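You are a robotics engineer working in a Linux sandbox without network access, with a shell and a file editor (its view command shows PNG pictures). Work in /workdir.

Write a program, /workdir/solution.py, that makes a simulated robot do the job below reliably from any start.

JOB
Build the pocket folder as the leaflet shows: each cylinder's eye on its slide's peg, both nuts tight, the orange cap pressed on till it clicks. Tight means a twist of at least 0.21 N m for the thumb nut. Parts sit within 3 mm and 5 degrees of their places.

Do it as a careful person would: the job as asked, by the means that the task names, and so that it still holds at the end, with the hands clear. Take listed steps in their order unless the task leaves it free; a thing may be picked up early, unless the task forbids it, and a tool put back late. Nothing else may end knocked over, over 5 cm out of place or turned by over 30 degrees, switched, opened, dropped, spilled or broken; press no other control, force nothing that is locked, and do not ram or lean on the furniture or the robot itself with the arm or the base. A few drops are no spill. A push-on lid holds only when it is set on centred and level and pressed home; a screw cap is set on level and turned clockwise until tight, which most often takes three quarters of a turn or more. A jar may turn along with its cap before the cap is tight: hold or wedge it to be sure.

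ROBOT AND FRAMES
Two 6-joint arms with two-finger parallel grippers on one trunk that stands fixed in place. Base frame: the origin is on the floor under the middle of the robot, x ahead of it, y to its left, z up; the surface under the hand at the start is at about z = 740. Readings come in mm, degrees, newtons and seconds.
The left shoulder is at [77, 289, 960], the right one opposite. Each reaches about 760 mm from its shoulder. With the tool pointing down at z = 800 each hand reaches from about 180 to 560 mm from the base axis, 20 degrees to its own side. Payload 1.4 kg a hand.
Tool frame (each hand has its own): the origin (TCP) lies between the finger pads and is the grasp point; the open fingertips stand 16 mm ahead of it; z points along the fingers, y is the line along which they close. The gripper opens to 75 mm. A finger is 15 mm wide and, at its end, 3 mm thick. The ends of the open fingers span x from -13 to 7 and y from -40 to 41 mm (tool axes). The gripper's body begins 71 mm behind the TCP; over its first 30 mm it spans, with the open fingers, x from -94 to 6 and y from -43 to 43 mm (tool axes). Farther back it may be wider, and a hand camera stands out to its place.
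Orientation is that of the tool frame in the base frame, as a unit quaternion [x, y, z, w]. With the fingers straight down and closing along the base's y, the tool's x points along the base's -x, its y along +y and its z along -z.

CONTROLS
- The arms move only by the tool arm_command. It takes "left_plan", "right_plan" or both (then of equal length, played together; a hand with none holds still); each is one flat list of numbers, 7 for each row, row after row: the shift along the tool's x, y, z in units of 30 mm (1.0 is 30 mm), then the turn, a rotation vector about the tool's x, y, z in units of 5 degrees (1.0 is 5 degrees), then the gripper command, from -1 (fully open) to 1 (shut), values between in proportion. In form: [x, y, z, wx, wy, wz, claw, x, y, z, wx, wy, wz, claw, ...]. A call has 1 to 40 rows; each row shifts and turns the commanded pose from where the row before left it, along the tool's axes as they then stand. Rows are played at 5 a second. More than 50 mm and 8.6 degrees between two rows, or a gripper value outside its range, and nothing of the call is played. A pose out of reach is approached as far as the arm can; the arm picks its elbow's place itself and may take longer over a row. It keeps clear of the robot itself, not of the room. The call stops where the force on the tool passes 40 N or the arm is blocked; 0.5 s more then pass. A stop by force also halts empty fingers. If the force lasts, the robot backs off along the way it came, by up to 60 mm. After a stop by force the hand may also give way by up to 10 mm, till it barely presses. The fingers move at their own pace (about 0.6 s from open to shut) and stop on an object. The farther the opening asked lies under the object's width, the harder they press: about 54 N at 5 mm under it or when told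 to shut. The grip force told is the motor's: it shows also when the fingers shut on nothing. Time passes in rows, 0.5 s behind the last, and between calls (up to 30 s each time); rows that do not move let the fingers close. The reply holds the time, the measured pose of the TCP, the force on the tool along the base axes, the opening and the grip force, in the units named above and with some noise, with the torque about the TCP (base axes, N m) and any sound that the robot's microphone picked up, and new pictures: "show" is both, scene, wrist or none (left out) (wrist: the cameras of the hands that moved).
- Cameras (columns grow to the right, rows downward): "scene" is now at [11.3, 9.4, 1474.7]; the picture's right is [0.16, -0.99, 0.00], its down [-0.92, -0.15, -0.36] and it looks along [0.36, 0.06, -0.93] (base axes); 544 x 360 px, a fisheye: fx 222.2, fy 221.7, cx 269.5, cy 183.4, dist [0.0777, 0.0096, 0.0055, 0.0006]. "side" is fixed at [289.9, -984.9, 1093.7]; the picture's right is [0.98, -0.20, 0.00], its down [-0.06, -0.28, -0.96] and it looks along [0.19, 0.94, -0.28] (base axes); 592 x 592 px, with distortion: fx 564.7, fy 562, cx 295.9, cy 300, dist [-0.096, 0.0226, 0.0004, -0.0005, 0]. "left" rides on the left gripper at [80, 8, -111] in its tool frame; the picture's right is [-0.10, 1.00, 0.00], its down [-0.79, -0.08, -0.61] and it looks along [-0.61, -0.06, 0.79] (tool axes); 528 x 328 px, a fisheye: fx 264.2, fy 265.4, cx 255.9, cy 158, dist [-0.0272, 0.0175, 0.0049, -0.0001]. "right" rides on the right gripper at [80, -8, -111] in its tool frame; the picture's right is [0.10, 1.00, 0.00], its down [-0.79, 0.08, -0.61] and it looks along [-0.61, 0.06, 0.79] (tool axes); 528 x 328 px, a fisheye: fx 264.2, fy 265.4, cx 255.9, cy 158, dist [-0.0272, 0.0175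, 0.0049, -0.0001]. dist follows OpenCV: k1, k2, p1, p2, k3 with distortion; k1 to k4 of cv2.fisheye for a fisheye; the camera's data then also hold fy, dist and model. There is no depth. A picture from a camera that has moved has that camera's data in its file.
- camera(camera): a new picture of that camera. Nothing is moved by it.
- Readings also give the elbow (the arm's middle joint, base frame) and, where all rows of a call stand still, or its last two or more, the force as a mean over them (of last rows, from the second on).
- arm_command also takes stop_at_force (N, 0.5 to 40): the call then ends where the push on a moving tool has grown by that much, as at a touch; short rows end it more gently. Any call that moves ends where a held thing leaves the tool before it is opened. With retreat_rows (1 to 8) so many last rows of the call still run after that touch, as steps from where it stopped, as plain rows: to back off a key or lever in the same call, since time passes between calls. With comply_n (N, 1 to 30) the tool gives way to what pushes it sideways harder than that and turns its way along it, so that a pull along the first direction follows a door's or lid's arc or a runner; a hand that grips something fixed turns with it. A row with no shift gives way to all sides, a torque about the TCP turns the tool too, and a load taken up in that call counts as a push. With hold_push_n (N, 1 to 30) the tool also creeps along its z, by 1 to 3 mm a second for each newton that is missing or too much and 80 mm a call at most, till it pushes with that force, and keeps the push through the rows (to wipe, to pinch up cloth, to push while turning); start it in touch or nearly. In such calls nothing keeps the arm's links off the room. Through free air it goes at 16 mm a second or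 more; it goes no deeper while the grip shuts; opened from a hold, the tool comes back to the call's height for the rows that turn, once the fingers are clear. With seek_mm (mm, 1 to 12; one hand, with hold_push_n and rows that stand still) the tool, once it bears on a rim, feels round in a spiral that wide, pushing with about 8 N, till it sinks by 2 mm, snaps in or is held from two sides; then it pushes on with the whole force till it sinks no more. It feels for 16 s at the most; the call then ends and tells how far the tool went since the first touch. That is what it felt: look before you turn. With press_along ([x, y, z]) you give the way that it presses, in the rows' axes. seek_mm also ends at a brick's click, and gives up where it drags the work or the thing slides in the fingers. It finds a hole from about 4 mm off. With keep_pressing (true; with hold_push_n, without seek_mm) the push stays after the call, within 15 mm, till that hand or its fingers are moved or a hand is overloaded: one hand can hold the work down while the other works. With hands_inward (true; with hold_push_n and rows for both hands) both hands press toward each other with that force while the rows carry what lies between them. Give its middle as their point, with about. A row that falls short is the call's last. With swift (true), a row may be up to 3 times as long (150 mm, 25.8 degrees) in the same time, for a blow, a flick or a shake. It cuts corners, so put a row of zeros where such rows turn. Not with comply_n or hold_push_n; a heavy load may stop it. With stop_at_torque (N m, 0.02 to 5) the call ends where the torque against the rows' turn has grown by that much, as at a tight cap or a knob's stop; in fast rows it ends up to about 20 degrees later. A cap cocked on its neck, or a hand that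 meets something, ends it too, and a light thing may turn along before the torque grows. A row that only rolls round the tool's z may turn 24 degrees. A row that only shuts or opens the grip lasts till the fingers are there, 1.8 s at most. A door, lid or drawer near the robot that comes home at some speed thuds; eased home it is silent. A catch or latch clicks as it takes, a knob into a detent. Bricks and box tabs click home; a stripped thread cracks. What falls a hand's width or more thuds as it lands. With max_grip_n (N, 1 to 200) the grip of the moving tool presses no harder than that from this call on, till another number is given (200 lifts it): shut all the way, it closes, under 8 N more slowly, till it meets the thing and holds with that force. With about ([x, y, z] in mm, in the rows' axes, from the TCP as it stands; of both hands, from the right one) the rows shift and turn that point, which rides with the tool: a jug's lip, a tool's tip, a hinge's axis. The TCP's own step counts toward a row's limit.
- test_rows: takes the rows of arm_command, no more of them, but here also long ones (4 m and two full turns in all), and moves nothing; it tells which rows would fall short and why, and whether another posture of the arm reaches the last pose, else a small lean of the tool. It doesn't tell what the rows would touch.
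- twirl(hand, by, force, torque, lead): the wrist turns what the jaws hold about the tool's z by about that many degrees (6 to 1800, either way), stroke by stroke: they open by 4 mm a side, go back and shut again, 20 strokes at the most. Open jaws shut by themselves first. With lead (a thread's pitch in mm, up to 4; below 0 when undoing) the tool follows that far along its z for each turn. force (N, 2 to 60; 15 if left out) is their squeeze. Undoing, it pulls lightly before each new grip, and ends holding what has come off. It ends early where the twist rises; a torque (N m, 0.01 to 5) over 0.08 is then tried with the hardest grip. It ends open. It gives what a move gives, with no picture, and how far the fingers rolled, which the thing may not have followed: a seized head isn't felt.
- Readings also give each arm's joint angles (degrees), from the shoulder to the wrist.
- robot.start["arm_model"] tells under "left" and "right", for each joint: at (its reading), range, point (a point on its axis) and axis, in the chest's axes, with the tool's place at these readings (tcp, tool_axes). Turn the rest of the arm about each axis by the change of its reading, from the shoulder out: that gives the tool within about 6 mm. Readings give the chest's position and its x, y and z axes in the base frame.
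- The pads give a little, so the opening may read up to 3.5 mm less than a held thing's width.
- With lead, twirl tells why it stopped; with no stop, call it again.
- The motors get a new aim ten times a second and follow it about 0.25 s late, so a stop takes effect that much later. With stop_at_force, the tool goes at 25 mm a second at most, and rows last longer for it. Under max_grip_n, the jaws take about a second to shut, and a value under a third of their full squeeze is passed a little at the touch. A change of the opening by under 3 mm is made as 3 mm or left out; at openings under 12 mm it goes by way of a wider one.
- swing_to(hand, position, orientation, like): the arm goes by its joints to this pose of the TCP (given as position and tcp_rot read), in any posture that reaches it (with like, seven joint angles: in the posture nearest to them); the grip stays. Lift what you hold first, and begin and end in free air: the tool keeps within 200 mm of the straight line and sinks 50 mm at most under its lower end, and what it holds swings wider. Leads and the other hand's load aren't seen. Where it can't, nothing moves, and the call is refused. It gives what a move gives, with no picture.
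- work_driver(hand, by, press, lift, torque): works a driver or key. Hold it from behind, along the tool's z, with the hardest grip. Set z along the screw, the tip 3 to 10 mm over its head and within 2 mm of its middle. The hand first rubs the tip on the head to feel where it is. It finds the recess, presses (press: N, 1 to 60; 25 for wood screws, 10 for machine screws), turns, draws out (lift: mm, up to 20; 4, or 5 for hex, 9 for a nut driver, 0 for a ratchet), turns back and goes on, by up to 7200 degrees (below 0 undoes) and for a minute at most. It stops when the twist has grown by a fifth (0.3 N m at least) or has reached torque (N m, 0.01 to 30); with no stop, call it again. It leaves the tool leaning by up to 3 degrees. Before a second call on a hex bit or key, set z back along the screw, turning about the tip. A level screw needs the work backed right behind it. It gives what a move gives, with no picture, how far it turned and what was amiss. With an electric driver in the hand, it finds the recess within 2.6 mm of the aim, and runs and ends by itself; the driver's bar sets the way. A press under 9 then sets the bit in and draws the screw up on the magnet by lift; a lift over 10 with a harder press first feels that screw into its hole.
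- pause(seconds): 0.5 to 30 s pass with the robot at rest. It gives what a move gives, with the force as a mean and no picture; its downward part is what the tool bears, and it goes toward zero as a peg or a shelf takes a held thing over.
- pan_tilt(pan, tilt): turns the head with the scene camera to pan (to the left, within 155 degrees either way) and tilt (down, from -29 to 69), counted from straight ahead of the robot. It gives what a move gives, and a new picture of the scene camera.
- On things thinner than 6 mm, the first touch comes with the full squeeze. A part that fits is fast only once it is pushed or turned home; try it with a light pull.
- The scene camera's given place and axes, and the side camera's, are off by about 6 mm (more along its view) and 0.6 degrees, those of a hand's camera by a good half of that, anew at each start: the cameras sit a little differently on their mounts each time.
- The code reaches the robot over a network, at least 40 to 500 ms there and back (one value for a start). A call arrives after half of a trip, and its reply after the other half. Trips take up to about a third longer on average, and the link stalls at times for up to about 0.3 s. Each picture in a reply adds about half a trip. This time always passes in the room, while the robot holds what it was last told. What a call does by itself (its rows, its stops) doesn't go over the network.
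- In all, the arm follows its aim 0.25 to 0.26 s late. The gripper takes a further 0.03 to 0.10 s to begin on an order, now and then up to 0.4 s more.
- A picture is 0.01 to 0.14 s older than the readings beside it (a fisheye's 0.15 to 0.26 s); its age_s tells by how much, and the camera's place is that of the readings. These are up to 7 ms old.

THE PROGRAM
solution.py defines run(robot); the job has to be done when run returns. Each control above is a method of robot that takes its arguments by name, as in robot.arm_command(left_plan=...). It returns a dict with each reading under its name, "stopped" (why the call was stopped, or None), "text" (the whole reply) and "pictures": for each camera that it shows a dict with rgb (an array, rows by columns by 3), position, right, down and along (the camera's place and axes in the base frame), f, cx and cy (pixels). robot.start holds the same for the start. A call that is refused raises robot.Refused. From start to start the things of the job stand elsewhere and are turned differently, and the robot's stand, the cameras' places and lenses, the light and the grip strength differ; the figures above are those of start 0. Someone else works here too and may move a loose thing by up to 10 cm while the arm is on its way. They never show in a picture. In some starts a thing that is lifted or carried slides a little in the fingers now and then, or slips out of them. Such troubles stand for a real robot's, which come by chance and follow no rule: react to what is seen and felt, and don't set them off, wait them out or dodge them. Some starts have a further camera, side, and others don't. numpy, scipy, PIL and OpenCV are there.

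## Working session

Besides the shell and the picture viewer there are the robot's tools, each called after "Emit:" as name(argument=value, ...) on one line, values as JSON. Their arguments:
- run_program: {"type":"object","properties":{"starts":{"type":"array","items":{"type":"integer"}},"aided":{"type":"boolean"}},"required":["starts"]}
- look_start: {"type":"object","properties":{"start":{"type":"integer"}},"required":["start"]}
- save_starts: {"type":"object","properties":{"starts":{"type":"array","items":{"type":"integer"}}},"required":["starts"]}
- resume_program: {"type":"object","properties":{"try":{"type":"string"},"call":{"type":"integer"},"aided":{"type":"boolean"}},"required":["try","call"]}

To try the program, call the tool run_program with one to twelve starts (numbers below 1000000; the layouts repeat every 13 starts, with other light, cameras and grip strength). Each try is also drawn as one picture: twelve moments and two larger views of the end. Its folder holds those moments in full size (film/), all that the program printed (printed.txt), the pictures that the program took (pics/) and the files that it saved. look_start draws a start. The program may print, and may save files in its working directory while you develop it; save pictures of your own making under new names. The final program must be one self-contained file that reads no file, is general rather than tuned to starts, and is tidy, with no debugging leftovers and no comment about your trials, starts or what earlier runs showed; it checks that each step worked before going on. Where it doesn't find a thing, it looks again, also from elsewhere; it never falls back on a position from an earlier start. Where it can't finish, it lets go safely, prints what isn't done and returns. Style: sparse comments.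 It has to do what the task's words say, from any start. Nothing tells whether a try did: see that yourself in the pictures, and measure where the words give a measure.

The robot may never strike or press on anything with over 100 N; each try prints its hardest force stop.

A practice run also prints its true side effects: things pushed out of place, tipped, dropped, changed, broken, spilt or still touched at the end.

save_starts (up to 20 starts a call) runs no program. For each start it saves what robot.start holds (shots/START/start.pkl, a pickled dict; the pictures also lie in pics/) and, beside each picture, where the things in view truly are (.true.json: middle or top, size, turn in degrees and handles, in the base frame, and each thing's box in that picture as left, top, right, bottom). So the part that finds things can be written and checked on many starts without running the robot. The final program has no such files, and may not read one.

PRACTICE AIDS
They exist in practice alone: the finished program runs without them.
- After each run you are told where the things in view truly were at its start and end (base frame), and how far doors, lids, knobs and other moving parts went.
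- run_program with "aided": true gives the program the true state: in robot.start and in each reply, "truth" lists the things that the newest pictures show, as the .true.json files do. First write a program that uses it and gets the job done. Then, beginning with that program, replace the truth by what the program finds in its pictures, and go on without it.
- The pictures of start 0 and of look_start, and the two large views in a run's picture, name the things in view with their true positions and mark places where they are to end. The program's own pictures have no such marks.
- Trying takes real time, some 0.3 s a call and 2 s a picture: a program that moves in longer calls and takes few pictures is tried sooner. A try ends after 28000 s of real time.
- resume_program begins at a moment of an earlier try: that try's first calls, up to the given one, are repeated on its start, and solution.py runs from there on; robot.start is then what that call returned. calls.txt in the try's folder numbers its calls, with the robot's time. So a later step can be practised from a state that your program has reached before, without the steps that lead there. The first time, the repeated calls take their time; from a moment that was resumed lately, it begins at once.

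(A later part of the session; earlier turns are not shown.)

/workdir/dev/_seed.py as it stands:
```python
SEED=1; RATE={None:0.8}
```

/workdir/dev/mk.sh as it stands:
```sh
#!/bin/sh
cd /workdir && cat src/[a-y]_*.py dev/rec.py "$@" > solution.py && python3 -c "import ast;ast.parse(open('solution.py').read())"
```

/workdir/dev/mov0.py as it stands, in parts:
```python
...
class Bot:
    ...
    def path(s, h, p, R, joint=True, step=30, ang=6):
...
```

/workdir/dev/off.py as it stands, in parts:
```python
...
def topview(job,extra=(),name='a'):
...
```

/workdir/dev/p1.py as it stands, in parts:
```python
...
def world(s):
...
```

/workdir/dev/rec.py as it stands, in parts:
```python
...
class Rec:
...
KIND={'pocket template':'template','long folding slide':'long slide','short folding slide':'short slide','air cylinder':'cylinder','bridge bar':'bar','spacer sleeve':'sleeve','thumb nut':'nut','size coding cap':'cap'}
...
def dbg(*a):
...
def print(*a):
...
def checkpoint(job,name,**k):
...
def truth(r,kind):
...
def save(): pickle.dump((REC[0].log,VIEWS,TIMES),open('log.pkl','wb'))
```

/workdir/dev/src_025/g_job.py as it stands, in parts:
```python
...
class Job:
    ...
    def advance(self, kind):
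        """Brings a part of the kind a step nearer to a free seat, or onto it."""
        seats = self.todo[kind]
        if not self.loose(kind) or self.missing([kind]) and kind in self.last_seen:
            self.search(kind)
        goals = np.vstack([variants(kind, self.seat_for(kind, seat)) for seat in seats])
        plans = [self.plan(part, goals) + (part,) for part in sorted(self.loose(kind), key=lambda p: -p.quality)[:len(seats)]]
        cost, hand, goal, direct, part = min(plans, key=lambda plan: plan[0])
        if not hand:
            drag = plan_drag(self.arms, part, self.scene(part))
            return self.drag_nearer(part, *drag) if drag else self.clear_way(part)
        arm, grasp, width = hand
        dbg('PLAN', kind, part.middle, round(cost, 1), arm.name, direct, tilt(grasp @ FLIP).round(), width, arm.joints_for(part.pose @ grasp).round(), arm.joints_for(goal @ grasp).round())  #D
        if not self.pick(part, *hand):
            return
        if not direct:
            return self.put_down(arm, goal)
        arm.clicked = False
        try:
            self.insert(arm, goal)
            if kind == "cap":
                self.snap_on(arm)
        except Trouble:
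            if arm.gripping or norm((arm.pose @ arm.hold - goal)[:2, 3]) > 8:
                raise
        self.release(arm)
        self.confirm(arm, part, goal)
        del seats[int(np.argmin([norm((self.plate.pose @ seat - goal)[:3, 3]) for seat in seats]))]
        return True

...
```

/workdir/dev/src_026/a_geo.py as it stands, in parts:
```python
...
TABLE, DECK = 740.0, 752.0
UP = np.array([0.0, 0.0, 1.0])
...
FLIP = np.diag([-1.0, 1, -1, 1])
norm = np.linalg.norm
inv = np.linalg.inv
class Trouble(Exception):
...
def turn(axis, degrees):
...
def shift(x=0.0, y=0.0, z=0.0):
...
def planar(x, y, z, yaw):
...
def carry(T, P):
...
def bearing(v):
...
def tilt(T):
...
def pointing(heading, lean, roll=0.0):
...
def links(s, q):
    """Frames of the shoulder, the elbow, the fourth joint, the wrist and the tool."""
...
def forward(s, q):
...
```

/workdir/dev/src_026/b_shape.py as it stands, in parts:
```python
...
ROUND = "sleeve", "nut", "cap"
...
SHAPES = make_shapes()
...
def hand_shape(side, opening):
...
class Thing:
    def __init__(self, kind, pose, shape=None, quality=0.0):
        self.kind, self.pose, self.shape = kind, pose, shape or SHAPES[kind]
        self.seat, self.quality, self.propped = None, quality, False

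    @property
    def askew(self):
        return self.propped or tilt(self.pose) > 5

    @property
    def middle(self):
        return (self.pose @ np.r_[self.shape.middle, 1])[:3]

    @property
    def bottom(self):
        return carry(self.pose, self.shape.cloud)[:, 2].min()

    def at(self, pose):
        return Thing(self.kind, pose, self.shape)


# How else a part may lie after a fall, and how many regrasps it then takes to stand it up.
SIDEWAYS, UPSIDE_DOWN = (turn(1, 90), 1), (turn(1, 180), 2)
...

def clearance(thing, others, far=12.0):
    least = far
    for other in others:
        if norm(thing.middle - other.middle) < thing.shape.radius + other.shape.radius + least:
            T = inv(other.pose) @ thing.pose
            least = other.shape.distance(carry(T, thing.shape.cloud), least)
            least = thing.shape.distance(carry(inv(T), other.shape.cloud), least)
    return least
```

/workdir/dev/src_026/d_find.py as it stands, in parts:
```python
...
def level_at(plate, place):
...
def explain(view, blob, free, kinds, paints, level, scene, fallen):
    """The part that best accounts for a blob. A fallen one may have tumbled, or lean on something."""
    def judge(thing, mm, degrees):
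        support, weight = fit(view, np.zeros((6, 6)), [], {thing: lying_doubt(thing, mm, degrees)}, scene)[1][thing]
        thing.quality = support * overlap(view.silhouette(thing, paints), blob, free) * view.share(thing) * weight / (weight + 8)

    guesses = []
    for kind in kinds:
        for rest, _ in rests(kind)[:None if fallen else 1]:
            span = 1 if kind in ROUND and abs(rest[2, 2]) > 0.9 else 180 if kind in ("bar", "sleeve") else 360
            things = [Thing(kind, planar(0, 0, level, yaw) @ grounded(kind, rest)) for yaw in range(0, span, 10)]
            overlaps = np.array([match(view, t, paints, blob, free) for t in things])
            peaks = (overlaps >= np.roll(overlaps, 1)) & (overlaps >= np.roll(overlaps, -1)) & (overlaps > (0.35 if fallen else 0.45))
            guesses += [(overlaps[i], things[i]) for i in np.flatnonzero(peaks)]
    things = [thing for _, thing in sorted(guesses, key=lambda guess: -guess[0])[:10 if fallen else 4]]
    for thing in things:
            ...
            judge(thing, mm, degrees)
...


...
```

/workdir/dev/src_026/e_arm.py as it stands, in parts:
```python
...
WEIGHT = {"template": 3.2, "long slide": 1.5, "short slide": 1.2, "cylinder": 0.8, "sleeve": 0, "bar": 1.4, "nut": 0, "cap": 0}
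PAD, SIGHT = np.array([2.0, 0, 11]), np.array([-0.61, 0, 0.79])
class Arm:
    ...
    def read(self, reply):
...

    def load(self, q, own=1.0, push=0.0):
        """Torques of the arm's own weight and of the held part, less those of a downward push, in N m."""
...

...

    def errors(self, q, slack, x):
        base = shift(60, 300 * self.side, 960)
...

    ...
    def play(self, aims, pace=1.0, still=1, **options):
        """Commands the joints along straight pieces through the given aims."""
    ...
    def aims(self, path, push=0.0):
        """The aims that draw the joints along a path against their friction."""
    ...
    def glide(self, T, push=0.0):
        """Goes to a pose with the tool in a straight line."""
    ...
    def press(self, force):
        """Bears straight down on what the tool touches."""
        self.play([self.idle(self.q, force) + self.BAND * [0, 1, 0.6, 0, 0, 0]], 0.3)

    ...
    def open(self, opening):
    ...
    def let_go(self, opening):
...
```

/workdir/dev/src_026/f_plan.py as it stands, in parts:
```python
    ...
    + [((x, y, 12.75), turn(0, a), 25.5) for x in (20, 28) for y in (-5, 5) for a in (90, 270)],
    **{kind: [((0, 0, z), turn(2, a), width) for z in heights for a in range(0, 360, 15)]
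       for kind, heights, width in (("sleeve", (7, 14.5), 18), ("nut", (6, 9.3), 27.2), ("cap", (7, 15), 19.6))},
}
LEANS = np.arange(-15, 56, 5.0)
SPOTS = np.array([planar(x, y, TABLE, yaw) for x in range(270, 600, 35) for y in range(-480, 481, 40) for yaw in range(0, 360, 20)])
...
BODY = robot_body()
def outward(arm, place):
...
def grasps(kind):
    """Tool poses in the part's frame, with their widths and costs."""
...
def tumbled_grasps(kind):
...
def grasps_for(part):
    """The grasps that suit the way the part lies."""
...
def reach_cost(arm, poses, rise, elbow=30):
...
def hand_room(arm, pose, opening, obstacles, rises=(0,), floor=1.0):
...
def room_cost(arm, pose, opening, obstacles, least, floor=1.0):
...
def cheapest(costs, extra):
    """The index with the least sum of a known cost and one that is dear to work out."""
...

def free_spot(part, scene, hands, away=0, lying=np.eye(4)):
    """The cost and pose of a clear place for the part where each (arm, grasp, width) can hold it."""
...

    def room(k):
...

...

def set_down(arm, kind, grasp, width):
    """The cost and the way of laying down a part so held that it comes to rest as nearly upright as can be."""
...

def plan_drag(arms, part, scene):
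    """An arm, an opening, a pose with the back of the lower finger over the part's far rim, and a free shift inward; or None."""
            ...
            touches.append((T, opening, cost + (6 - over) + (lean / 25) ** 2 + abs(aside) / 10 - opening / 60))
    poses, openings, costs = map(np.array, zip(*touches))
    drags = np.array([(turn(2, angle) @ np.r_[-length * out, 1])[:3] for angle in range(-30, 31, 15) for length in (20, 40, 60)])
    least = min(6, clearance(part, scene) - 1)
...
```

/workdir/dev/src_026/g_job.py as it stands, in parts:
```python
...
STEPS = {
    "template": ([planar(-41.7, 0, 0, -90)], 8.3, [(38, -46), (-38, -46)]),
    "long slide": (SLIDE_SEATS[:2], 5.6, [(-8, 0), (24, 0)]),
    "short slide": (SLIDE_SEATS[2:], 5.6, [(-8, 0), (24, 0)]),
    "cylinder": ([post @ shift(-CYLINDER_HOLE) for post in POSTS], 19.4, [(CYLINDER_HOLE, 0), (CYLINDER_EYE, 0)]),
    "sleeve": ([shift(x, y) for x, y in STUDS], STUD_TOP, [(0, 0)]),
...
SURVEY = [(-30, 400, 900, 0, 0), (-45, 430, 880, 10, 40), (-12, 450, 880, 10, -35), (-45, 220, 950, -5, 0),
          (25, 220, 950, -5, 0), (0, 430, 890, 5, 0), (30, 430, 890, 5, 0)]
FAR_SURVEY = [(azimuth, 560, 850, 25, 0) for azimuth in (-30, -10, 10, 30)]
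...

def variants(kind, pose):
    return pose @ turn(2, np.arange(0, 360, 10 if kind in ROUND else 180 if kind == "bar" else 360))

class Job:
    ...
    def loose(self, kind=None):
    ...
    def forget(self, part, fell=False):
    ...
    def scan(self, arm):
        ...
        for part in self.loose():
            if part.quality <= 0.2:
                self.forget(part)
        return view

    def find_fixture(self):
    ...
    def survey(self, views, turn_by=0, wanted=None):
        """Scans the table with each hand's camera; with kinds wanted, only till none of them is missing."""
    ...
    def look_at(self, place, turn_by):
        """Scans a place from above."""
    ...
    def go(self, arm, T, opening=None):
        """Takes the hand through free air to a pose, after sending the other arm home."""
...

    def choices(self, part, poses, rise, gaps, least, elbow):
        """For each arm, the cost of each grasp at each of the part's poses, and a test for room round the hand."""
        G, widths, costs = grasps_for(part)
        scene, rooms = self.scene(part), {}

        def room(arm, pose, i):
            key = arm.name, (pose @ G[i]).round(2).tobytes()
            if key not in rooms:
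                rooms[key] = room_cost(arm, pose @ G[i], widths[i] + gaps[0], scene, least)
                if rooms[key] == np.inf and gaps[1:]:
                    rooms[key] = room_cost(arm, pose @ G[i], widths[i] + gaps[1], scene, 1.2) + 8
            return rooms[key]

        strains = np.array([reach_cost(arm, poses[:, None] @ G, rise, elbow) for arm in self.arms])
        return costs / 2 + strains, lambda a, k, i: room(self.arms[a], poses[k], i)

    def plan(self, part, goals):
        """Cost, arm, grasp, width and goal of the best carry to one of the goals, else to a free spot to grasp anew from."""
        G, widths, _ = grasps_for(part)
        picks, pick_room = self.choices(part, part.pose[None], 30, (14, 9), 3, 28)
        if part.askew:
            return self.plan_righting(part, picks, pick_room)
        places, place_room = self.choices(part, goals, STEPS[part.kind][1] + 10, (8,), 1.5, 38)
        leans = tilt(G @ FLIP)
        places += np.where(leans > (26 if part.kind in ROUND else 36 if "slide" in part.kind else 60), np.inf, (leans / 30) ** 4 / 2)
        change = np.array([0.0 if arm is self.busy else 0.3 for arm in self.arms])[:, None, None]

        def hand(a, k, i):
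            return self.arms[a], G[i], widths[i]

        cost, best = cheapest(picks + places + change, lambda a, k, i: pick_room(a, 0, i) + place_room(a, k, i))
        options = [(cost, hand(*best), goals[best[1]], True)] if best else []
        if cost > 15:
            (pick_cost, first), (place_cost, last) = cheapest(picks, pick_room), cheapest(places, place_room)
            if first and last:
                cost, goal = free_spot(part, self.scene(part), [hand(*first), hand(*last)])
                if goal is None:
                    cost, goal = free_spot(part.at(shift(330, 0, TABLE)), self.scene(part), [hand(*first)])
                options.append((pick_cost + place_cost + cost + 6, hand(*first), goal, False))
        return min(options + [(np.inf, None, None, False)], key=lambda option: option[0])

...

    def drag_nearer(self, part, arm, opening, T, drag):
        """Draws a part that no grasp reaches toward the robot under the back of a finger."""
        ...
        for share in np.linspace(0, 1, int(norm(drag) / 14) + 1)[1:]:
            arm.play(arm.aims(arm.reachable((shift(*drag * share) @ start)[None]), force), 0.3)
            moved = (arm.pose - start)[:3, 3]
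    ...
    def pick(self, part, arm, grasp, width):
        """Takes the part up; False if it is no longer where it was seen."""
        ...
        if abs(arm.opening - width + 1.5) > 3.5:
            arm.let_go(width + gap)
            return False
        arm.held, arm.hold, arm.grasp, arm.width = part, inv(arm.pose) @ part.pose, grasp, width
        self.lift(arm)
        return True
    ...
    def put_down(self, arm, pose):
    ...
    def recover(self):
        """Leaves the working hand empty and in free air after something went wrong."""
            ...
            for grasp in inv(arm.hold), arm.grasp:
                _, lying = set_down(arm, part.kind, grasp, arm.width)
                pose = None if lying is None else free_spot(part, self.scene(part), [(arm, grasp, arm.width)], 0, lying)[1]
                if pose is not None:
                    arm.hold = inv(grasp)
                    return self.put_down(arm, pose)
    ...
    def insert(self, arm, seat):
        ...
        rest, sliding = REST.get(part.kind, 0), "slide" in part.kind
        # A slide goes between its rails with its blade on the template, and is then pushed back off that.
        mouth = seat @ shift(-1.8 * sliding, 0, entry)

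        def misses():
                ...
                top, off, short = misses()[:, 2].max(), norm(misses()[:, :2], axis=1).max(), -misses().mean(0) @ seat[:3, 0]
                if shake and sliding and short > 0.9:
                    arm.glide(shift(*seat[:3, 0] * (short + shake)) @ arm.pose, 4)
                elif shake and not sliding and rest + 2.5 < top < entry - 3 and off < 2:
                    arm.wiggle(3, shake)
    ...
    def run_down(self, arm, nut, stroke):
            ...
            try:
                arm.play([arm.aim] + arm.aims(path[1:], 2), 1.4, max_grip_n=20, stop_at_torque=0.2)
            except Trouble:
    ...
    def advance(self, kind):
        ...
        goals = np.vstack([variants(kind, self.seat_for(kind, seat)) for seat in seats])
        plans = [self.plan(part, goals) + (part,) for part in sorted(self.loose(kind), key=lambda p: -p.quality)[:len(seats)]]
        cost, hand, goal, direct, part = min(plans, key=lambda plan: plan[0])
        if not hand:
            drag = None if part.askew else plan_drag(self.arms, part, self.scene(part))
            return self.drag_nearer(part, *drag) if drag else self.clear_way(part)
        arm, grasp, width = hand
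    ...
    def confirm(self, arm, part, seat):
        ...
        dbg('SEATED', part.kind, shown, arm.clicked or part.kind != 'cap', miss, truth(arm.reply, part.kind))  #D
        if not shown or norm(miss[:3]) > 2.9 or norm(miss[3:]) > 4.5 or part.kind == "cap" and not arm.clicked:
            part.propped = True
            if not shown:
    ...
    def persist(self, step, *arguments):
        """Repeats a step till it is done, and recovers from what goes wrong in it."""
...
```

```bash
cd /workdir; cat > dev/ed1.py <<'E'
import re
def sub(f,a,b,n=1):
    p='/workdir/src/'+f; s=open(p).read()
    assert s.count(a)>=1,(f,a[:60]); assert n==0 or s.count(a)==n,(f,a[:60],s.count(a))
    open(p,'w').write(s.replace(a,b))
def between(f,a,b,new):
    p='/workdir/src/'+f; s=open(p).read(); i=s.index(a); j=s.index(b,i+1) if b else len(s)
    open(p,'w').write(s[:i]+new+s[j:])
E
cat > dev/e2.py <<'E'
from ed1 import *
between('b_shape.py','# How else a part may lie','def clearance','''# How else a part may lie after a fall: its turn, the regrasps to stand it up, and how far off it may be set down so.
TUMBLES = {"cylinder": [(turn(1, 90), 1, 20), (turn(0, 90), 1.5, 30), (turn(0, -90), 1.5, 30), (turn(1, 162), 2, 15)],
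           "sleeve": [(turn(1, 90), 1, 30)],
           "nut": [(turn(1, 90), 1, 12), (turn(1, 180), 2, 30)],
           "cap": [(turn(1, 90), 1, 30), (turn(1, 180), 2, 30)]}


def rests(kind):
    return [(np.eye(4), 0, 28)] + TUMBLES.get(kind, [])


def grounded(kind, T):
    """The pose moved so that the part lies on z = 0 with its middle over the origin."""
    thing = Thing(kind, T)
    return shift(*-thing.middle[:2], -thing.bottom) @ T


def off_rest(kind, T, rest):
    if kind == "sleeve":
        return np.abs(np.minimum(tilt(T), 180 - tilt(T)) - tilt(rest))
    return np.abs(tilt(T) - tilt(rest)) if kind in ROUND else tilt(T @ inv(rest))


def settled(kind, T):
    """The pose into which a part falls when it is let go of, and the regrasps that are then left."""
    rest, regrasps, _ = min(rests(kind), key=lambda rest: off_rest(kind, T, rest[0]))
    yaw = bearing(T[:3, 2]) if kind in ROUND else bearing((T @ inv(rest))[:3, 0])
    return grounded(kind, turn(2, yaw) @ rest), regrasps


''')
sub('d_find.py','for rest, _ in rests(kind)','for rest, *_ in rests(kind)')

between('e_arm.py','    def load(self','    def errors','''    def load(self, q):
        """Torques of the arm's own weight and of the held part, in N m."""
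        shoulder, elbow, fourth, wrist, tool = links(self.side, q)
        at = [T[..., :3, 3] for T in (shoulder, elbow, fourth, wrist)]
        weights = [(14.7, (at[0] + at[1]) / 2), (9.8, (at[1] + at[2]) / 2), (4.4, at[2]), (3.9, at[3]),
                   (6.9, (tool @ [-44, 0, -96, 1])[..., :3]), (self.weight, (tool @ np.r_[PAD, 1])[..., :3])]
        axes = [shoulder[..., :3, 1]] * 3 + [wrist[..., :3, 0] * self.side, tool[..., :3, 2] * -self.side]
        torques = np.zeros(np.shape(q))
        for j, (axis, pivot, first) in enumerate(zip(axes, at + at[3:], (0, 1, 3, 4, 5))):
            torques[..., j + 1] = sum(w * (np.cross(c - pivot, -UP) * axis).sum(-1) for w, c in weights[first:]) / 1000
        return torques

    def idle(self, q, push=0.0):
        """The aim that leaves the joints in the middle of their friction while the tool pushes with that force."""
        pads = (forward(self.side, q + np.vstack([np.zeros(6), np.eye(6) * 0.01])) @ np.r_[PAD, 1])[:, :3]
        torques = (pads[1:] - pads[0]) / np.radians(0.01) @ (push + UP * self.weight) / 1000
        return q + self.bias + torques / self.STIFFNESS

''')
sub('e_arm.py','''    @property
    def gripping''','''    @property
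    def weight(self):
        return WEIGHT[self.held.kind] if self.held else 0.0

    @property
    def gripping''')
sub('e_arm.py','self.idle(self.q, force)','self.idle(self.q, -UP * force)',2)
sub('g_job.py','start)[None]), force), 0.3)','start)[None]), -UP * force), 0.3)')
sub('g_job.py','arm.aims(path[1:], 2)','arm.aims(path[1:], -UP * 2)')

sub('f_plan.py','''    **{kind: [((0, 0, z), turn(2, a), width) for z in heights for a in range(0, 360, 15)]
       for kind, heights, width in (("sleeve", (7, 14.5), 18), ("nut", (6, 9.3), 27.2), ("cap", (7, 15), 19.6))},
''','''    **{kind: [((0, 0, z), turn(2, a), width) for z in heights for a in range(0, 360, 15)]
       + [((0, 0, length / 2), turn(0, a), length) for a in (90, 270)]
       for kind, heights, width, length in (("sleeve", (7, 14.5), 18, 21.5), ("nut", (6, 9.3), 27.2, 14.8), ("cap", (7, 15), 19.6, 24))},
''')
between('f_plan.py','def free_spot','def plan_drag','''def free_spot(part, scene, hand, lying=np.eye(4), onward=(), away=0):
    """The cost and pose of a clear place where the hand (arm, grasp, width) can lay the part down.

    If onward hands are given with their costs, one of them has to reach it there.
    """
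    hands = [(0, (hand[0], lying @ hand[1], hand[2]))] + list(onward)
    reaches = np.array([cost + reach_cost(arm, SPOTS @ grasp, 30) for cost, (arm, grasp, _) in hands])
    distances = norm(SPOTS[:, :3, 3] - part.middle, axis=1)
    costs = reaches[0] + (reaches[1:].min(0) if onward else 0) + np.where(distances < away, np.inf, distances / 300)
    margin = 22 if tilt(lying) < 5 else 35

    def room(k):
        if clearance(part.at(SPOTS[k] @ lying), scene + [BODY], margin + 3.0) < margin:
            return np.inf
        used = [hands[0]] + ([hands[1 + reaches[1:, k].argmin()]] if onward else [])
        return sum(room_cost(arm, SPOTS[k] @ grasp, width + 14, scene, 6, -2) for _, (arm, grasp, width) in used)

    cost, best = cheapest(costs, room)
    return cost, best and SPOTS[best] @ lying


def landings(kind, G):
    """For each grasp, the cost and the turn of laying the part down so that it comes to rest as nearly upright as can be."""
    leans = np.arange(-30, 61, 5.0)
    poses = pointing(0, leans) @ inv(G)[:, None]
    lows = (poses[..., 2, :3] @ np.vstack(SHAPES[kind].corners).T).min(-1) + poses[..., 2, 3]
    clear = carry(pointing(0, leans), hand_shape(1.0, 40).cloud)[..., 2].min(-1) - lows > 1
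    costs = np.inf
    for rest, regrasps, most in rests(kind):
        off = off_rest(kind, poses, rest)
        costs = np.minimum(costs, np.where(clear & (off < most), 12 * regrasps + (off / 11) ** 2 + (leans / 40) ** 2, np.inf))
    return costs.min(1), poses[np.arange(len(G)), costs.argmin(1)]


def hooks(part, out):
    """The points of the part's upper rims that face outward, with the cost of dragging it by each."""
    points = carry(part.pose, part.shape.edges[:, :3])
    faces = part.shape.edges[:, 6:].reshape(-1, 2, 3) @ part.pose[:3, :3].T
    heights, offsets, facing = points[:, 2] - part.bottom, points - part.middle, faces.sum(1) @ out
    upper = (faces[..., 2].max(1) > 0.9) & (heights > 8) & (facing > 0.6)
    costs = np.abs(np.cross(offsets, out)[:, 2]) / 4 + 6 * (1 - facing) + np.maximum(-offsets @ out, 0) / 2 + heights / 10
    best = []
    for i in np.argsort(costs):
        if upper[i] and all(norm(points[i] - points[j]) > 6 for j in best):
            best.append(i)
    return zip(points[best[:8]], costs[best[:8]])


''')
sub('f_plan.py','''    poses, openings, costs = map(np.array, zip(*touches))
''','''    if not touches:
        return None
    poses, openings, costs = map(np.array, zip(*touches))
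''')

between('g_job.py','    def choices(self','    def drag_nearer','''    def choices(self, part, poses, rise, gaps, least, elbow):
        """For each arm, the cost of each grasp at each of these poses of the part, and a test for room round the hand."""
        G, widths, costs = grasps_for(part.at(poses[0]))
        scene, rooms = self.scene(part), {}

        def room(a, k, i):
            arm, T = self.arms[a], poses[k] @ G[i]
            key = a, T.round(2).tobytes()
            if key not in rooms:
                rooms[key] = room_cost(arm, T, widths[i] + gaps[0], scene, least)
                if rooms[key] == np.inf and gaps[1:]:
                    rooms[key] = room_cost(arm, T, widths[i] + gaps[1], scene, 1.2) + 8
                if part.askew and rooms[key] < np.inf and hand_room(arm, T, widths[i] + 14, [part.at(poses[k])], (5, 10, 16), -2) < 1.5:
                    rooms[key] = np.inf
            return rooms[key]

        return costs / 2 + np.array([reach_cost(arm, poses[:, None] @ G, rise, elbow) for arm in self.arms]), room

    def shortlist(self, part, costs, room):
        """Each arm's few cheapest grasps that differ well from one another, as (cost, hand)."""
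        G, widths, _ = grasps_for(part)
        hands, costs = [], costs.copy()
        for a in (0, 1) * 3:
            cost, best = cheapest(costs[a], lambda k, i: room(a, k, i))
            if best:
                hands.append((cost, (self.arms[a], G[best[1]], widths[best[1]])))
                costs[a][:, (G[:, :3, :3] * G[best[1], :3, :3]).sum((1, 2)) > 2.7] = np.inf
        return hands

    def plan(self, part, goals):
        """Cost, hand (arm, grasp, width) and goal of the best carry to one of the goals, else to a free spot to grasp anew from."""
        kind, upright = part.kind, part.at(goals[0])
        picks, pick_room = self.choices(part, part.pose[None], 30, (14, 9), 3, 28)
        places, place_room = self.choices(part, goals, STEPS[kind][1] + 10, (8,), 1.5, 38)
        G, widths, _ = grasps(kind)
        leans = tilt(G @ FLIP)
        places += np.where(leans > (26 if kind in ROUND else 36 if "slide" in kind else 60), np.inf, (leans / 30) ** 4 / 2)
        plan = np.inf, None, None, False
        if part.askew:
            picks += landings(kind, grasps_for(part)[0])[0]
        else:
            change = np.array([0.0 if arm is self.busy else 0.3 for arm in self.arms])[:, None, None]
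            cost, best = cheapest(picks + places + change, lambda a, k, i: pick_room(a, 0, i) + place_room(a, k, i))
            if best:
                plan = cost, (self.arms[best[0]], G[best[2]], widths[best[2]]), goals[best[1]], True
            if cost < 15:
                return plan
        lasts = [(cost, (arm, spin @ grasp, width)) for cost, (arm, grasp, width) in self.shortlist(upright, places, place_room)
                 for spin in variants(kind, np.eye(4), 90)]
        for pick_cost, hand in sorted(self.shortlist(part, picks, pick_room), key=lambda pick: pick[0]):
            lying = grounded(kind, landings(kind, hand[1][None])[1][0] if part.askew else np.eye(4))
            onward = self.onward(kind, lying, lasts) if pick_cost + 8 < plan[0] else ()
            if onward:
                cost, goal = free_spot(part, self.scene(part), hand, lying, onward)
                if pick_cost + cost + 6 < plan[0]:
                    plan = pick_cost + cost + 6, hand, goal, False
        return plan

    def onward(self, kind, lying, lasts):
        """The hands that can go on with a part laid down so: the given ones, or ones that turn it further up."""
        pose, regrasps = settled(kind, lying)
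        if regrasps:
            G, _, costs = grasps_for(Thing(kind, pose))
            gains = landings(kind, G)[0] - 12 * regrasps
            clear = carry(pose @ G, hand_shape(1.0, 40).cloud[::3])[..., 2].min(-1) > 1.5
            costs = np.where(clear & (gains < 0), costs / 2 + gains / 2 + 6 * regrasps, np.inf)
            lasts = self.shortlist(Thing(kind, pose), np.array([[costs]] * 2), lambda *index: 0)
        return [(cost, (arm, pose @ grasp, width)) for cost, (arm, grasp, width) in lasts]

    def clear_way(self, blocked, goals):
        """Puts aside the loose part that lies nearest to a part which cannot be got at, or to its seat."""
        places = [blocked] + [blocked.at(goal) for goal in goals]
        for part in sorted(self.loose(), key=lambda p: clearance(p, places, 90.0)):
            if part is not blocked and not part.askew and clearance(part, places, 90.0) < 90:
                for _, hand in self.shortlist(part, *self.choices(part, part.pose[None], 30, (14, 9), 3, 28)):
                    goal = free_spot(part, self.scene(part), hand, away=160)[1]
                    if goal is not None:
                        dbg('CLEAR', part.kind, part.middle, goal[:3, 3])  #D
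                        return self.pick(part, *hand) and self.put_down(hand[0], goal)
        self.look_at(blocked.middle, np.random.uniform(-40, 40))
        raise Trouble("the %s is out of reach" % blocked.kind)

''')
sub('g_job.py','''def variants(kind, pose):
    return pose @ turn(2, np.arange(0, 360, 10 if''','''def variants(kind, pose, step=10):
    return pose @ turn(2, np.arange(0, 360, step if''')
sub('g_job.py','''            drag = None if part.askew else plan_drag(self.arms, part, self.scene(part))
            return self.drag_nearer(part, *drag) if drag else self.clear_way(part)''','''            drag = plan_drag(self.arms, part, self.scene(part))
            return self.drag_nearer(part, *drag) if drag else self.clear_way(part, [self.plate.pose @ seat for seat in seats])''')
sub('g_job.py','''        plans = [self.plan(part, goals) + (part,) for part in sorted(self.loose(kind), key=lambda p: -p.quality)[:len(seats)]]
        cost, hand, goal, direct, part = min(plans, key=lambda plan: plan[0])
''','''        plans = [self.plan(part, goals) + (part,) for part in sorted(self.loose(kind), key=lambda p: -p.quality)[:len(seats)]]
        cost, hand, goal, direct, part = min(plans, key=lambda plan: plan[0] - 100 * (level_at(self.plate, plan[-1].middle) == DECK))
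''')
sub('g_job.py','''                _, lying = set_down(arm, part.kind, grasp, arm.width)
                pose = None if lying is None else free_spot(part, self.scene(part), [(arm, grasp, arm.width)], 0, lying)[1]
                if pose is not None:
''','''                (cost,), (lying,) = landings(part.kind, grasp[None])
                pose = free_spot(part, self.scene(part), (arm, grasp, arm.width), grounded(part.kind, lying))[1]
                if cost < np.inf and pose is not None:
''')
sub('g_job.py','''            if part.quality <= 0.2:
                self.forget(part)
''','''            if part.quality <= 0.2 or any(p is not part and p.quality >= part.quality and norm(p.middle - part.middle) < 8 for p in self.loose()):
                self.forget(part)
''')
sub('g_job.py','''            arm.let_go(width + gap)
            return False
''','''            arm.let_go(width + gap)
            self.forget(part, True)
            return False
''')
sub('g_job.py','''        # A slide goes between its rails with its blade on the template, and is then pushed back off that.
        mouth = seat @ shift(-1.8 * sliding, 0, entry)
''','''        # A slide's blade is aimed clear of the rails' ends; if it lands on the template, it is pushed back off that.
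        mouth = seat @ shift(-1.3 * sliding, 0, entry)
''')
sub('g_job.py','''                if shake and sliding and short > 0.9:
                    arm.glide(shift(*seat[:3, 0] * (short + shake)) @ arm.pose, 4)
''','''                if shake and sliding and short > (0.9 if top < 2 else 0.3):
                    arm.glide(shift(*seat[:3, 0] * (short + 1)) @ arm.pose, seat[:3, 0] * (2 * shake - 3) - UP * 2)
''')
sub('g_job.py','''        if not shown or norm(miss[:3]) > 2.9 or norm(miss[3:]) > 4.5 or part.kind == "cap" and not arm.clicked:
''','''        perched = "slide" in part.kind and miss[4] > 2.2
        if not shown or perched or norm(miss[:3]) > 2.9 or norm(miss[3:]) > 4.5 or part.kind == "cap" and not arm.clicked:
''')
E
cd dev; python3 e2.py; grep -n "idle(\|load(" ../src/*.py | cut -c1-170; (timeout 550 python3 p1.py 9 0 1 2 3 4 5 > /tmp/a.txt & timeout 550 python3 p1.py 6 7 8 10 11 12 > /tmp/b.txt; wait); cat /tmp/a.txt /tmp/b.txt
```

```text
../src/e_arm.py:48:    def load(self, q):
../src/e_arm.py:60:    def idle(self, q, push=0.0):
../src/e_arm.py:68:        joints = x[..., :6] + x[..., 6:12] * self.load(q) + x[..., 12:18] * slack + x[..., 18:24]
../src/e_arm.py:138:            moved = np.clip(0, aim - self.idle(model) - self.BAND, aim - self.idle(model) + self.BAND)
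../src/e_arm.py:156:        pull, last, aims = np.clip(self.aim - self.idle(self.q, push), -self.BAND, self.BAND), self.q, []
../src/e_arm.py:160:            aims.append(self.idle(q, push) + pull)
../src/e_arm.py:189:        aim, back = self.idle(q) + self.WAY * self.BAND, self.WAY * self.BACK_OFF
../src/e_arm.py:223:            self.play([self.idle(goal) + self.BAND * [0.4, 1, 0.6, 0.3, 0.4, 0.4] + extra * self.SHOULDER], 0.2)
../src/e_arm.py:230:        self.play([self.idle(self.q, -UP * force) + self.BAND * [0, 1, 0.6, 0, 0, 0]], 0.3)
../src/e_arm.py:234:        idle, phase = self.idle(self.q), np.linspace(0, np.pi, 25)[:, None]
../src/e_arm.py:235:        bearing_down = self.idle(self.q, -UP * force) + self.BAND * [0, 1, 0.6, 0, 0, 0] - idle
../src/e_arm.py:239:        self.play([self.idle(self.q)])
../src/g_job.py:543:            arm.play([arm.idle(arm.joints_for(nut.pose @ turn(2, -angle) @ inv(nut.pose) @ start, arm.slack))], still=2)
9 87s tem*l0:8 teml15:1 lonl0:1 lon*l50:13 lonr5:1 shol30:3 sho*l30:10 shor20:2 cylr0:1 cyll0:1 cyl*l10:10 cylr35:4 cyl*Xr35:15 cylr40:5 sler0:1 slel5:2 barr30:5 nutr0:1 nut*r40:10 nutl5:1 cap*r50:10 capr0:1
0 58s teml25:2 lonl35:8 lon*l55:10 lonl10:1 shor35:8 sho*l30:12 shol35:5 cyll0:1 cylr5:1 cylr45:8 cyl*r30:17 cylr50:10 sler15:2 sle*r40:11 slel25:2 barr40:6 nutr20:2 nut*r0:9 nutl25:2 capr0:1
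1 91s teml0:1 lonl10:3 lon*l55:15 lonl5:1 shol10:1 shol15:3 cyll0:1 cylr5:1 cyl*r5:8 cyll25:2 cyl*r15:10 cyll30:3 slel15:1 slel20:2 barr40:7 nut*r50:10 nutr25:2 nut*r55:15 nutl0:1 capl5:1
2 42s temr40:6 lonl15:2 lon*l0:8 lonr0:1 sho*l15:9 shor15:2 shol35:10 cylr10:2 cylr20:2 cyl*r10:9 cylr25:3 cyl*r55:16 cylr30:4 sler15:2 sler20:2 barr10:2 nutr0:1 nutr25:5 capr20:2
3 64s teml25:3 lonl20:3 lon*l50:15 lonr15:2 shol35:7 sho*l0:10 shor35:4 cylr0:1 cylr45:7 cylXr45:14 cyl*r20:15 cylr50:9 sler20:2 [sle r718 1.3s op60 tip[-12.   9.  20.] lean65 q3=49 q6=-96 d60] sle*r50:11 slel25:2 barr15:6 nutr20:2 nut*r0:9 nutl25:2 cap*r45:9 capr0:1
4 51s teml10:2 lonl10:1 lon*l40:10 lonl20:2 shol30:3 sho*l55:17 shol30:4 cyll0:1 cylr10:2 cyl*l0:11 cyll40:5 cyl*r40:14 cyll45:7 sler25:5 sle*r5:9 slel10:2 bar*r0:10 barl15:3 nutr25:4 [nut r735 0.3s op30 tip[17. 10. 14.] lean70 q3=39 q6=-95 d60] nut*r55:11 nutl10:2 capr25:7
5 62s tem*l5:8 teml10:1 lonl5:1 [lon r718 1.3s op60 tip[16. 15. 12.] lean70 q3=42 q6=88 d40] [lon r678 0.7s op60 tip[16. 15. 12.] lean65 q3=63 q6=88 d20] lon*l55:14 lonl20:2 shol30:3 sho*l30:12 shol30:4 cylr10:2 cyll40:6 cyl*r50:10 cyll0:1 [cyl r742 0.7s op30 tip[14. -7. 33.] lean70 q3=39 q6=95 d60] [cyl FAIL 682] slel5:1 sle*r50:11 sler25:3 bar*r0:10 barl30:4 nutl5:1 nutr25:3 cap*r45:9 capr0:1
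6 84s teml25:2 lonl10:1 [lon r728 0.6s op30 tip[25.  5. 23.] lean70 q3=42 q6=95 d60] lon*l55:11 lonr5:1 sho*l25:11 shor30:3 sho*l35:11 shol35:5 cylr0:1 cyl*r15:8 cyll0:1 cylXr45:13 cyl*r15:14 cylr45:7 sler10:1 sle*r40:11 slel20:2 barr35:5 nutr10:1 nut*r0:9 nutl25:2 capr15:2
7 42s tem*l30:10 teml20:2 lonl10:1 lonl35:3 shol35:4 shor35:8 cyll0:1 cylr5:2 cylXr50:16 cyl*r55:17 cyll50:9 sler25:2 MISSING barr45:8 nutr25:2 nut*r55:18 nutl20:2 capr20:3
8 82s teml15:2 lonl30:3 lon*l25:10 lonr0:1 sho*l0:9 shol30:3 sho*l0:9 shor30:3 cylr0:1 cyll15:6 cyl*r0:11 cylr40:5 cyl*r55:16 cyll40:6 sler0:1 sle*r5:9 slel10:2 barr15:4 nutr0:1 nut*r30:10 nutl5:1 capr0:1
10 59s teml20:3 lonl10:1 lon*l55:13 lonl35:5 shol35:4 sho*l5:11 shor35:4 cylr0:1 cyll10:2 cyl*r0:14 cylr50:9 cyl*r35:17 cylr50:10 sler20:2 slel20:2 barr40:6 nutr20:2 [nut r729 1.0s op60 tip[-16.  10.  14.] lean70 q3=42 q6=95 d60] nut*r55:11 nutl20:2 [cap r719 1.1s op0 tip[ 7. 14. 20.] lean65 q3=48 q6=88 d60] cap*r50:10 capr0:1
11 54s temr10:2 lonl15:2 lon*l20:9 lonr0:1 sho*l35:10 shor30:3 [sho r718 0.8s op0 tip[-22.  -8.  12.] lean65 q3=44 q6=88 d60] sho*l50:13 shor30:5 cylr0:1 cyll5:1 cylr35:5 cylr40:5 sler5:1 slel25:3 barr15:3 nutr5:1 nut*r35:11 nutl25:2 capr15:2
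12 60s tem*l0:8 temr20:2 lon*l20:8 lonl10:1 lon*l55:15 lonr15:2 shol35:5 sho*l35:21 shor35:4 cylr0:1 cyll5:1 cyl*r0:14 cylr50:9 cyl*r25:16 cylr50:10 sler25:2 [sle r727 0.6s op0 tip[ -8. -13.  20.] lean65 q3=42 q6=88 d60] sle*r50:11 slel25:2 barr40:7 nutr20:2 nut*r0:9 nutl25:2 capr10:2
```

```bash
cd /workdir/dev; cat > p7.py <<'E'
from p1 import *
job=world(4); job.parts=[]
for kind in sys.argv[1:]:
    t0=time.time(); print(kind,len(tumbled_grasps(kind)[0]),f'{time.time()-t0:.1f}s')
    goals=np.vstack([variants(kind,job.plate.pose@seat) for seat in job.todo[kind][-1:]])
    for rest,n,_ in TUMBLES[kind]:
        for yaw in 0,90,200:
          for x,y,z in (380,-250,TABLE),(609,112,DECK),(674,-248,TABLE):
            part=Thing(kind,planar(x,y,z,yaw)@grounded(kind,rest)); job.parts=[part]; out=[]; t0=time.time()
            for step in range(5):
                cost,hand,goal,direct=job.plan(part,goals)
                if not hand: out.append('FAIL'+(' drag' if plan_drag(job.arms,part,job.scene(part)) else '')); break
                if direct: break
                arm,G,w=hand; out.append(f'{arm.name[0]}{w:.0f} {tilt(part.pose@G@FLIP):.0f}>{tilt(goal@G@FLIP):.0f} t{tilt(goal):.0f} c{cost:.0f}')
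                part.pose=shift(*part.at(goal).middle[:2],TABLE)@settled(kind,goal)[0]
            print('  ',rest[2,:3].round(1),yaw,x,f'{time.time()-t0:.0f}s',*out,sep=' | ',flush=True)
E
(timeout 570 python3 p7.py cylinder > /tmp/a.txt 2>&1 & timeout 570 python3 p7.py sleeve cap nut > /tmp/b.txt 2>&1; wait); cat /tmp/a.txt /tmp/b.txt
```

```text
cylinder 720 0.6s
   | [-1.  0.  0.] | 0 | 380 | 1s | r30 20>55 t15 c16
   | [-1.  0.  0.] | 0 | 609 | 6s | l30 30>30 t90 c23 | r30 60>30 t0 c14
   | [-1.  0.  0.] | 0 | 674 | 3s | r30 40>35 t95 c24 | r30 40>45 t5 c14
   | [-1.  0.  0.] | 90 | 380 | 1s | r30 40>45 t5 c14
   | [-1.  0.  0.] | 90 | 609 | 9s | FAIL
   | [-1.  0.  0.] | 90 | 674 | 2s | FAIL drag
   | [-1.  0.  0.] | 200 | 380 | 5s | r30 0>0 t90 c21 | r30 60>30 t0 c14
   | [-1.  0.  0.] | 200 | 609 | 2s | l30 50>30 t10 c15
   | [-1.  0.  0.] | 200 | 674 | 1s | r30 60>30 t0 c15
   | [0. 1. 0.] | 0 | 380 | 1s | r40 50>30 t10 c15
   | [0. 1. 0.] | 0 | 609 | 7s | l26 50>30 t90 c25 | r30 60>30 t0 c14
   | [0. 1. 0.] | 0 | 674 | 2s | r26 50>30 t90 c25 | r30 60>30 t0 c14
   | [0. 1. 0.] | 90 | 380 | 0s | r40 20>55 t15 c18
   | [0. 1. 0.] | 90 | 609 | 4s | l40 30>30 t90 c31 | r40 50>30 t10 c15
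   | [0. 1. 0.] | 90 | 674 | 1s | r40 40>35 t95 c31 | l40 50>30 t10 c16
   | [0. 1. 0.] | 200 | 380 | 2s | r40 50>30 t10 c15
   | [0. 1. 0.] | 200 | 609 | 1s | l40 50>30 t10 c16
   | [0. 1. 0.] | 200 | 674 | 2s | r26 40>35 t90 c31 | r40 50>30 t10 c16
   | [ 0. -1.  0.] | 0 | 380 | 1s | l40 50>30 t10 c16
   | [ 0. -1.  0.] | 0 | 609 | 3s | l26 50>30 t90 c26 | l30 60>30 t0 c14
   | [ 0. -1.  0.] | 0 | 674 | 2s | r26 50>30 t90 c25 | r30 60>30 t0 c14
   | [ 0. -1.  0.] | 90 | 380 | 1s | r40 40>30 t20 c19
   | [ 0. -1.  0.] | 90 | 609 | 1s | l40 50>30 t10 c16
   | [ 0. -1.  0.] | 90 | 674 | 1s | r40 50>30 t10 c16
   | [ 0. -1.  0.] | 200 | 380 | 1s | r40 20>55 t15 c17
   | [ 0. -1.  0.] | 200 | 609 | 5s | l26 30>30 t90 c31 | l40 50>30 t10 c15
   | [ 0. -1.  0.] | 200 | 674 | 2s | r26 40>35 t90 c31 | r40 50>30 t10 c16
   | [-0.3  0.  -1. ] | 0 | 380 | 2s | r30 22>45 t95 c23 | r30 40>45 t5 c14
   | [-0.3  0.  -1. ] | 0 | 609 | 7s | l40 52>30 t100 c34 | l40 50>30 t10 c15
   | [-0.3  0.  -1. ] | 0 | 674 | 4s | r40 43>30 t110 c40 | r40 50>30 t10 c16
   | [-0.3  0.  -1. ] | 90 | 380 | 4s | r30 32>35 t95 c23 | r30 40>45 t5 c14
   | [-0.3  0.  -1. ] | 90 | 609 | 6s | l40 52>30 t100 c34 | l40 50>30 t10 c15
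   | [-0.3  0.  -1. ] | 90 | 674 | 2s | r40 52>30 t100 c34 | l40 50>30 t10 c16
   | [-0.3  0.  -1. ] | 200 | 380 | 4s | r30 32>30 t100 c23 | r30 40>45 t5 c14
   | [-0.3  0.  -1. ] | 200 | 609 | 7s | l30 42>30 t90 c24 | l30 40>45 t5 c14
   | [-0.3  0.  -1. ] | 200 | 674 | 3s | r30 52>20 t90 c23 | r30 40>45 t5 c14
sleeve 1800 0.8s
   | [-1.  0.  0.] | 0 | 380 | 4s | r18 30>50 t10 c14
   | [-1.  0.  0.] | 0 | 609 | 2s | FAIL drag
   | [-1.  0.  0.] | 0 | 674 | 3s | r18 50>30 t170 c13
   | [-1.  0.  0.] | 90 | 380 | 11s | r18 30>55 t5 c13
   | [-1.  0.  0.] | 90 | 609 | 1s | FAIL
   | [-1.  0.  0.] | 90 | 674 | 5s | r22 40>0 t90 c22 | r18 50>30 t10 c13
   | [-1.  0.  0.] | 200 | 380 | 4s | r18 30>50 t170 c14
   | [-1.  0.  0.] | 200 | 609 | 15s | l22 50>0 t90 c32 | l18 50>30 t170 c13
   | [-1.  0.  0.] | 200 | 674 | 3s | r18 50>30 t10 c13
cap 1800 0.9s
   | [-1.  0.  0.] | 0 | 380 | 11s | r20 30>50 t10 c12
   | [-1.  0.  0.] | 0 | 609 | 5s | FAIL drag
   | [-1.  0.  0.] | 0 | 674 | 14s | r20 40>35 t95 c23 | r20 30>55 t5 c10
   | [-1.  0.  0.] | 90 | 380 | 10s | l20 50>30 t10 c11
   | [-1.  0.  0.] | 90 | 609 | 4s | FAIL
   | [-1.  0.  0.] | 90 | 674 | 14s | r24 40>0 t90 c22 | r20 50>30 t10 c10
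   | [-1.  0.  0.] | 200 | 380 | 23s | r24 0>0 t90 c21 | l20 50>30 t10 c10
   | [-1.  0.  0.] | 200 | 609 | 21s | l24 50>0 t90 c31 | r20 50>30 t10 c10
   | [-1.  0.  0.] | 200 | 674 | 9s | r20 50>30 t10 c10
   | [-0.  0. -1.] | 0 | 380 | 23s | r20 40>45 t95 c23 | r20 30>55 t5 c10
   | [-0.  0. -1.] | 0 | 609 | 24s | l20 50>30 t100 c24 | l20 30>55 t5 c11
   | [-0.  0. -1.] | 0 | 674 | 16s | r20 50>30 t100 c23 | r20 30>55 t5 c10
   | [-0.  0. -1.] | 90 | 380 | 23s | r20 40>45 t95 c23 | r20 30>55 t5 c10
   | [-0.  0. -1.] | 90 | 609 | 25s | l20 50>30 t100 c24 | l20 30>55 t5 c11
   | [-0.  0. -1.] | 90 | 674 | 17s | r20 50>30 t100 c23 | r20 30>55 t5 c10
   | [-0.  0. -1.] | 200 | 380 | 21s | r20 40>45 t95 c23 | r20 30>55 t5 c10
   | [-0.  0. -1.] | 200 | 609 | 24s | l20 50>30 t100 c24 | l20 30>55 t5 c11
   | [-0.  0. -1.] | 200 | 674 | 16s | r20 50>30 t100 c23 | r20 30>55 t5 c10
nut 1800 0.7s
   | [-1.  0.  0.] | 0 | 380 | 4s | r27 20>55 t15 c14
   | [-1.  0.  0.] | 0 | 609 | 10s | l27 30>30 t90 c23 | l27 30>55 t5 c12
   | [-1.  0.  0.] | 0 | 674 | 5s | r27 40>35 t95 c23 | r27 30>55 t5 c12
   | [-1.  0.  0.] | 90 | 380 | 6s | r27 30>55 t5 c12
   | [-1.  0.  0.] | 90 | 609 | 8s | l15 30>0 t90 c33 | l27 30>55 t5 c13
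   | [-1.  0.  0.] | 90 | 674 | 6s | r15 40>0 t90 c22 | r27 50>30 t10 c12
   | [-1.  0.  0.] | 200 | 380 | 18s | r15 0>0 t90 c21 | r27 30>55 t5 c12
   | [-1.  0.  0.] | 200 | 609 | 4s | l27 50>30 t10 c13
   | [-1.  0.  0.] | 200 | 674 | 3s | r27 50>30 t10 c12
   | [-0.  0. -1.] | 0 | 380 | 14s | r27 50>30 t100 c23 | r27 50>30 t10 c12
   | [-0.  0. -1.] | 0 | 609 | 13s | l27 50>30 t100 c33 | l27 30>55 t5 c12
   | [-0.  0. -1.] | 0 | 674 | 7s | r27 50>30 t100 c23 | r27 30>55 t5 c12
   | [-0.  0. -1.] | 90 | 380 | 16s | r27 50>30 t100 c23 | r27 50>30 t10 c12
   | [-0.  0. -1.] | 90 | 609 | 12s | l27 50>30 t100 c33 | l27 30>55 t5 c12
   | [-0.  0. -1.] | 90 | 674 | 9s | r27 50>30 t100 c23 | r27 30>55 t5 c12
   | [-0.  0. -1.] | 200 | 380 | 16s | r27 50>30 t100 c23 | r27 50>30 t10 c12
   | [-0.  0. -1.] | 200 | 609 | 13s | l27 50>30 t100 c33 | l27 30>55 t5 c12
   | [-0.  0. -1.] | 200 | 674 | 9s | r27 50>30 t100 c23 | r27 30>55 t5 c12
```

```bash
cd /workdir/dev; cat > t2.py <<'E'
from p1 import *
from off import topview
job=world(5); topview(job)
print([(p.kind,p.middle.round()) for p in job.parts if p.middle[0]>650])
E
python3 t2.py; python3 -c "
import cv2; im=cv2.imread('/workdir/v/a.png'); cv2.imwrite('/workdir/v/a.png',cv2.resize(im[:760],None,fx=.7,fy=.7,interpolation=cv2.INTER_AREA))"
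```

```text
[('cylinder', array([ 799., -232.,  757.])), ('long slide', array([732., 554., 752.])), ('sleeve', array([ 708., -214.,  751.])), ('cap', array([ 694., -284.,  752.]))]
```

View /workdir/v/a.png

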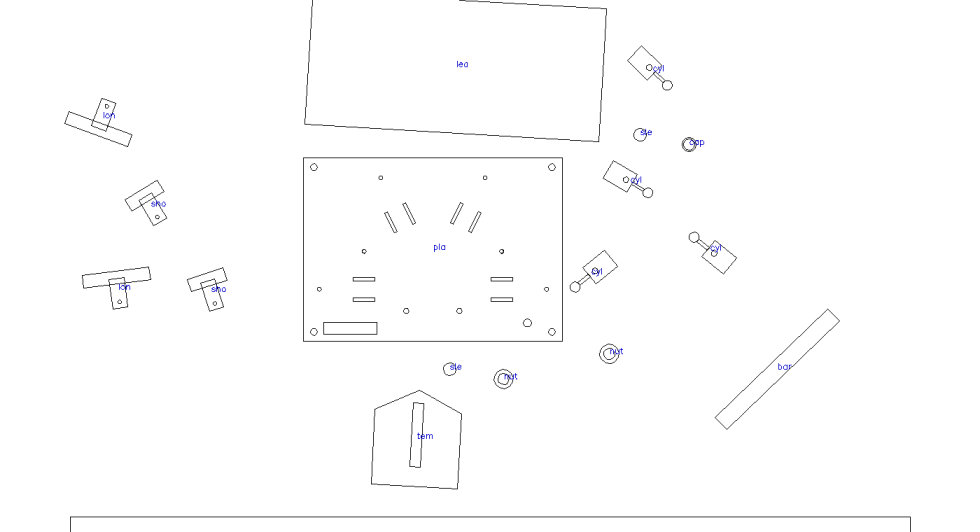

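```bash
cd /workdir/dev; cat mkc.sh; cat full.py; cat > tumble.py <<'E'
# tumbles parts on purpose, to practise the recovery
CH=dict(rng=np.random.default_rng(int(os.getcwd().split("start")[-1])+SEED),left={})
_pick=Job.pick
def tr(job,arm,kind,near):
    r=job.robot.camera(camera=arm.name); r2=job.robot.camera(camera='scene')
    T={tuple(t['centre']):t for t in r.get('truth',[])+r2.get('truth',[]) if KIND.get(t['name'])==kind and norm((np.array(t['centre'])-near)[:2])<200}
    return [(*map(int,t['centre']),int(t['yaw']),t['tilt']) for t in T.values()]
def pick(job,part,arm,grasp,width):
    key=part.kind,len(job.todo[part.kind]); rng=CH['rng']
    dbg(' PICK truth',truth(arm.reply,part.kind))
    ok=_pick(job,part,arm,grasp,width)
    dbg(' PICKED',ok,round(tilt(part.pose)),truth(arm.reply,part.kind))
    if ok and key not in CH['left'] and key in KEYS:
        CH['left'][key]=1
        if key==('sleeve',1):
            t=[p for p in job.parts if p.kind=='template'][0]; c=(t.pose@[35*rng.choice([1,-1]),-10,0,1])[:3]
            opts=[shift(*c[:2],DECK+30)@pointing(bearing(outward(arm,c)),20)]
        else:
            opts=[shift(x,y*arm.side,TABLE+h)@pointing(bearing(outward(arm,np.array([x,y*arm.side,0]))),lean) for x in (300,350,400,450) for y in (200,300,400) for lean in (-55,-45,70) for h in (60,80)]
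            opts=[T for T in opts if reach_cost(arm,T[None],0)[0]<9 and hand_room(arm,T,50,job.scene(part))>10 and clearance(part.at(shift(z=-45)@T@arm.hold),job.scene(part),40.)>30]
            opts.sort(key=lambda T:-tilt(T@arm.hold)+rng.uniform(0,15))
        if not opts: return ok
        job.go(arm,opts[0]); at=(arm.pose@arm.hold)
        arm.open(arm.width+8); arm.play([arm.aim],still=3); arm.opening=0.0
        dbg('DROP',part.kind,at[:3,3],round(tilt(at)),tr(job,arm,part.kind,at[:3,3]))
        raise Trouble('dropped on purpose')
    return ok
Job.pick=pick
def run(robot):
    REC[0]=Rec(robot); job=Job(REC[0])
    try:
        job.find_fixture(); job.survey(SURVEY); job.survey(FAR_SURVEY+SURVEY,8,list(STEPS))
        for kind,n in TODO:
            for _ in range(n):
                checkpoint(job,'before',kind=kind)
                try: job.persist(job.advance,kind)
                except Trouble as t: print('GAVE UP',kind,t); job.recover()
    finally: save()
E
cat > mkt.sh <<'E'
#!/bin/sh
cd /workdir; (echo "SEED=$1; KEYS=$2; TODO=$3"; cat dev/tumble.py) > dev/_t.py; dev/mk.sh dev/_t.py; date
E
chmod +x mkt.sh; ./mkt.sh 0 '[("cylinder",4),("cylinder",3),("sleeve",2),("sleeve",1),("nut",2),("nut",1),("cap",1)]' '[("template",1),("long slide",1),("short slide",1),("cylinder",2),("sleeve",2),("nut",2),("cap",1)]'
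```

```text
#!/bin/sh
# mkc.sh SEED RATES main
cd /workdir; echo "SEED=$1; RATE=$2" > dev/_seed.py; dev/mk.sh dev/_seed.py dev/chaos.py ${3:-dev/full.py}
_run=run
def run(robot):
    REC[0]=Rec(robot)
    try: _run(REC[0])
    finally: save()
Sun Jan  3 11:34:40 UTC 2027
```

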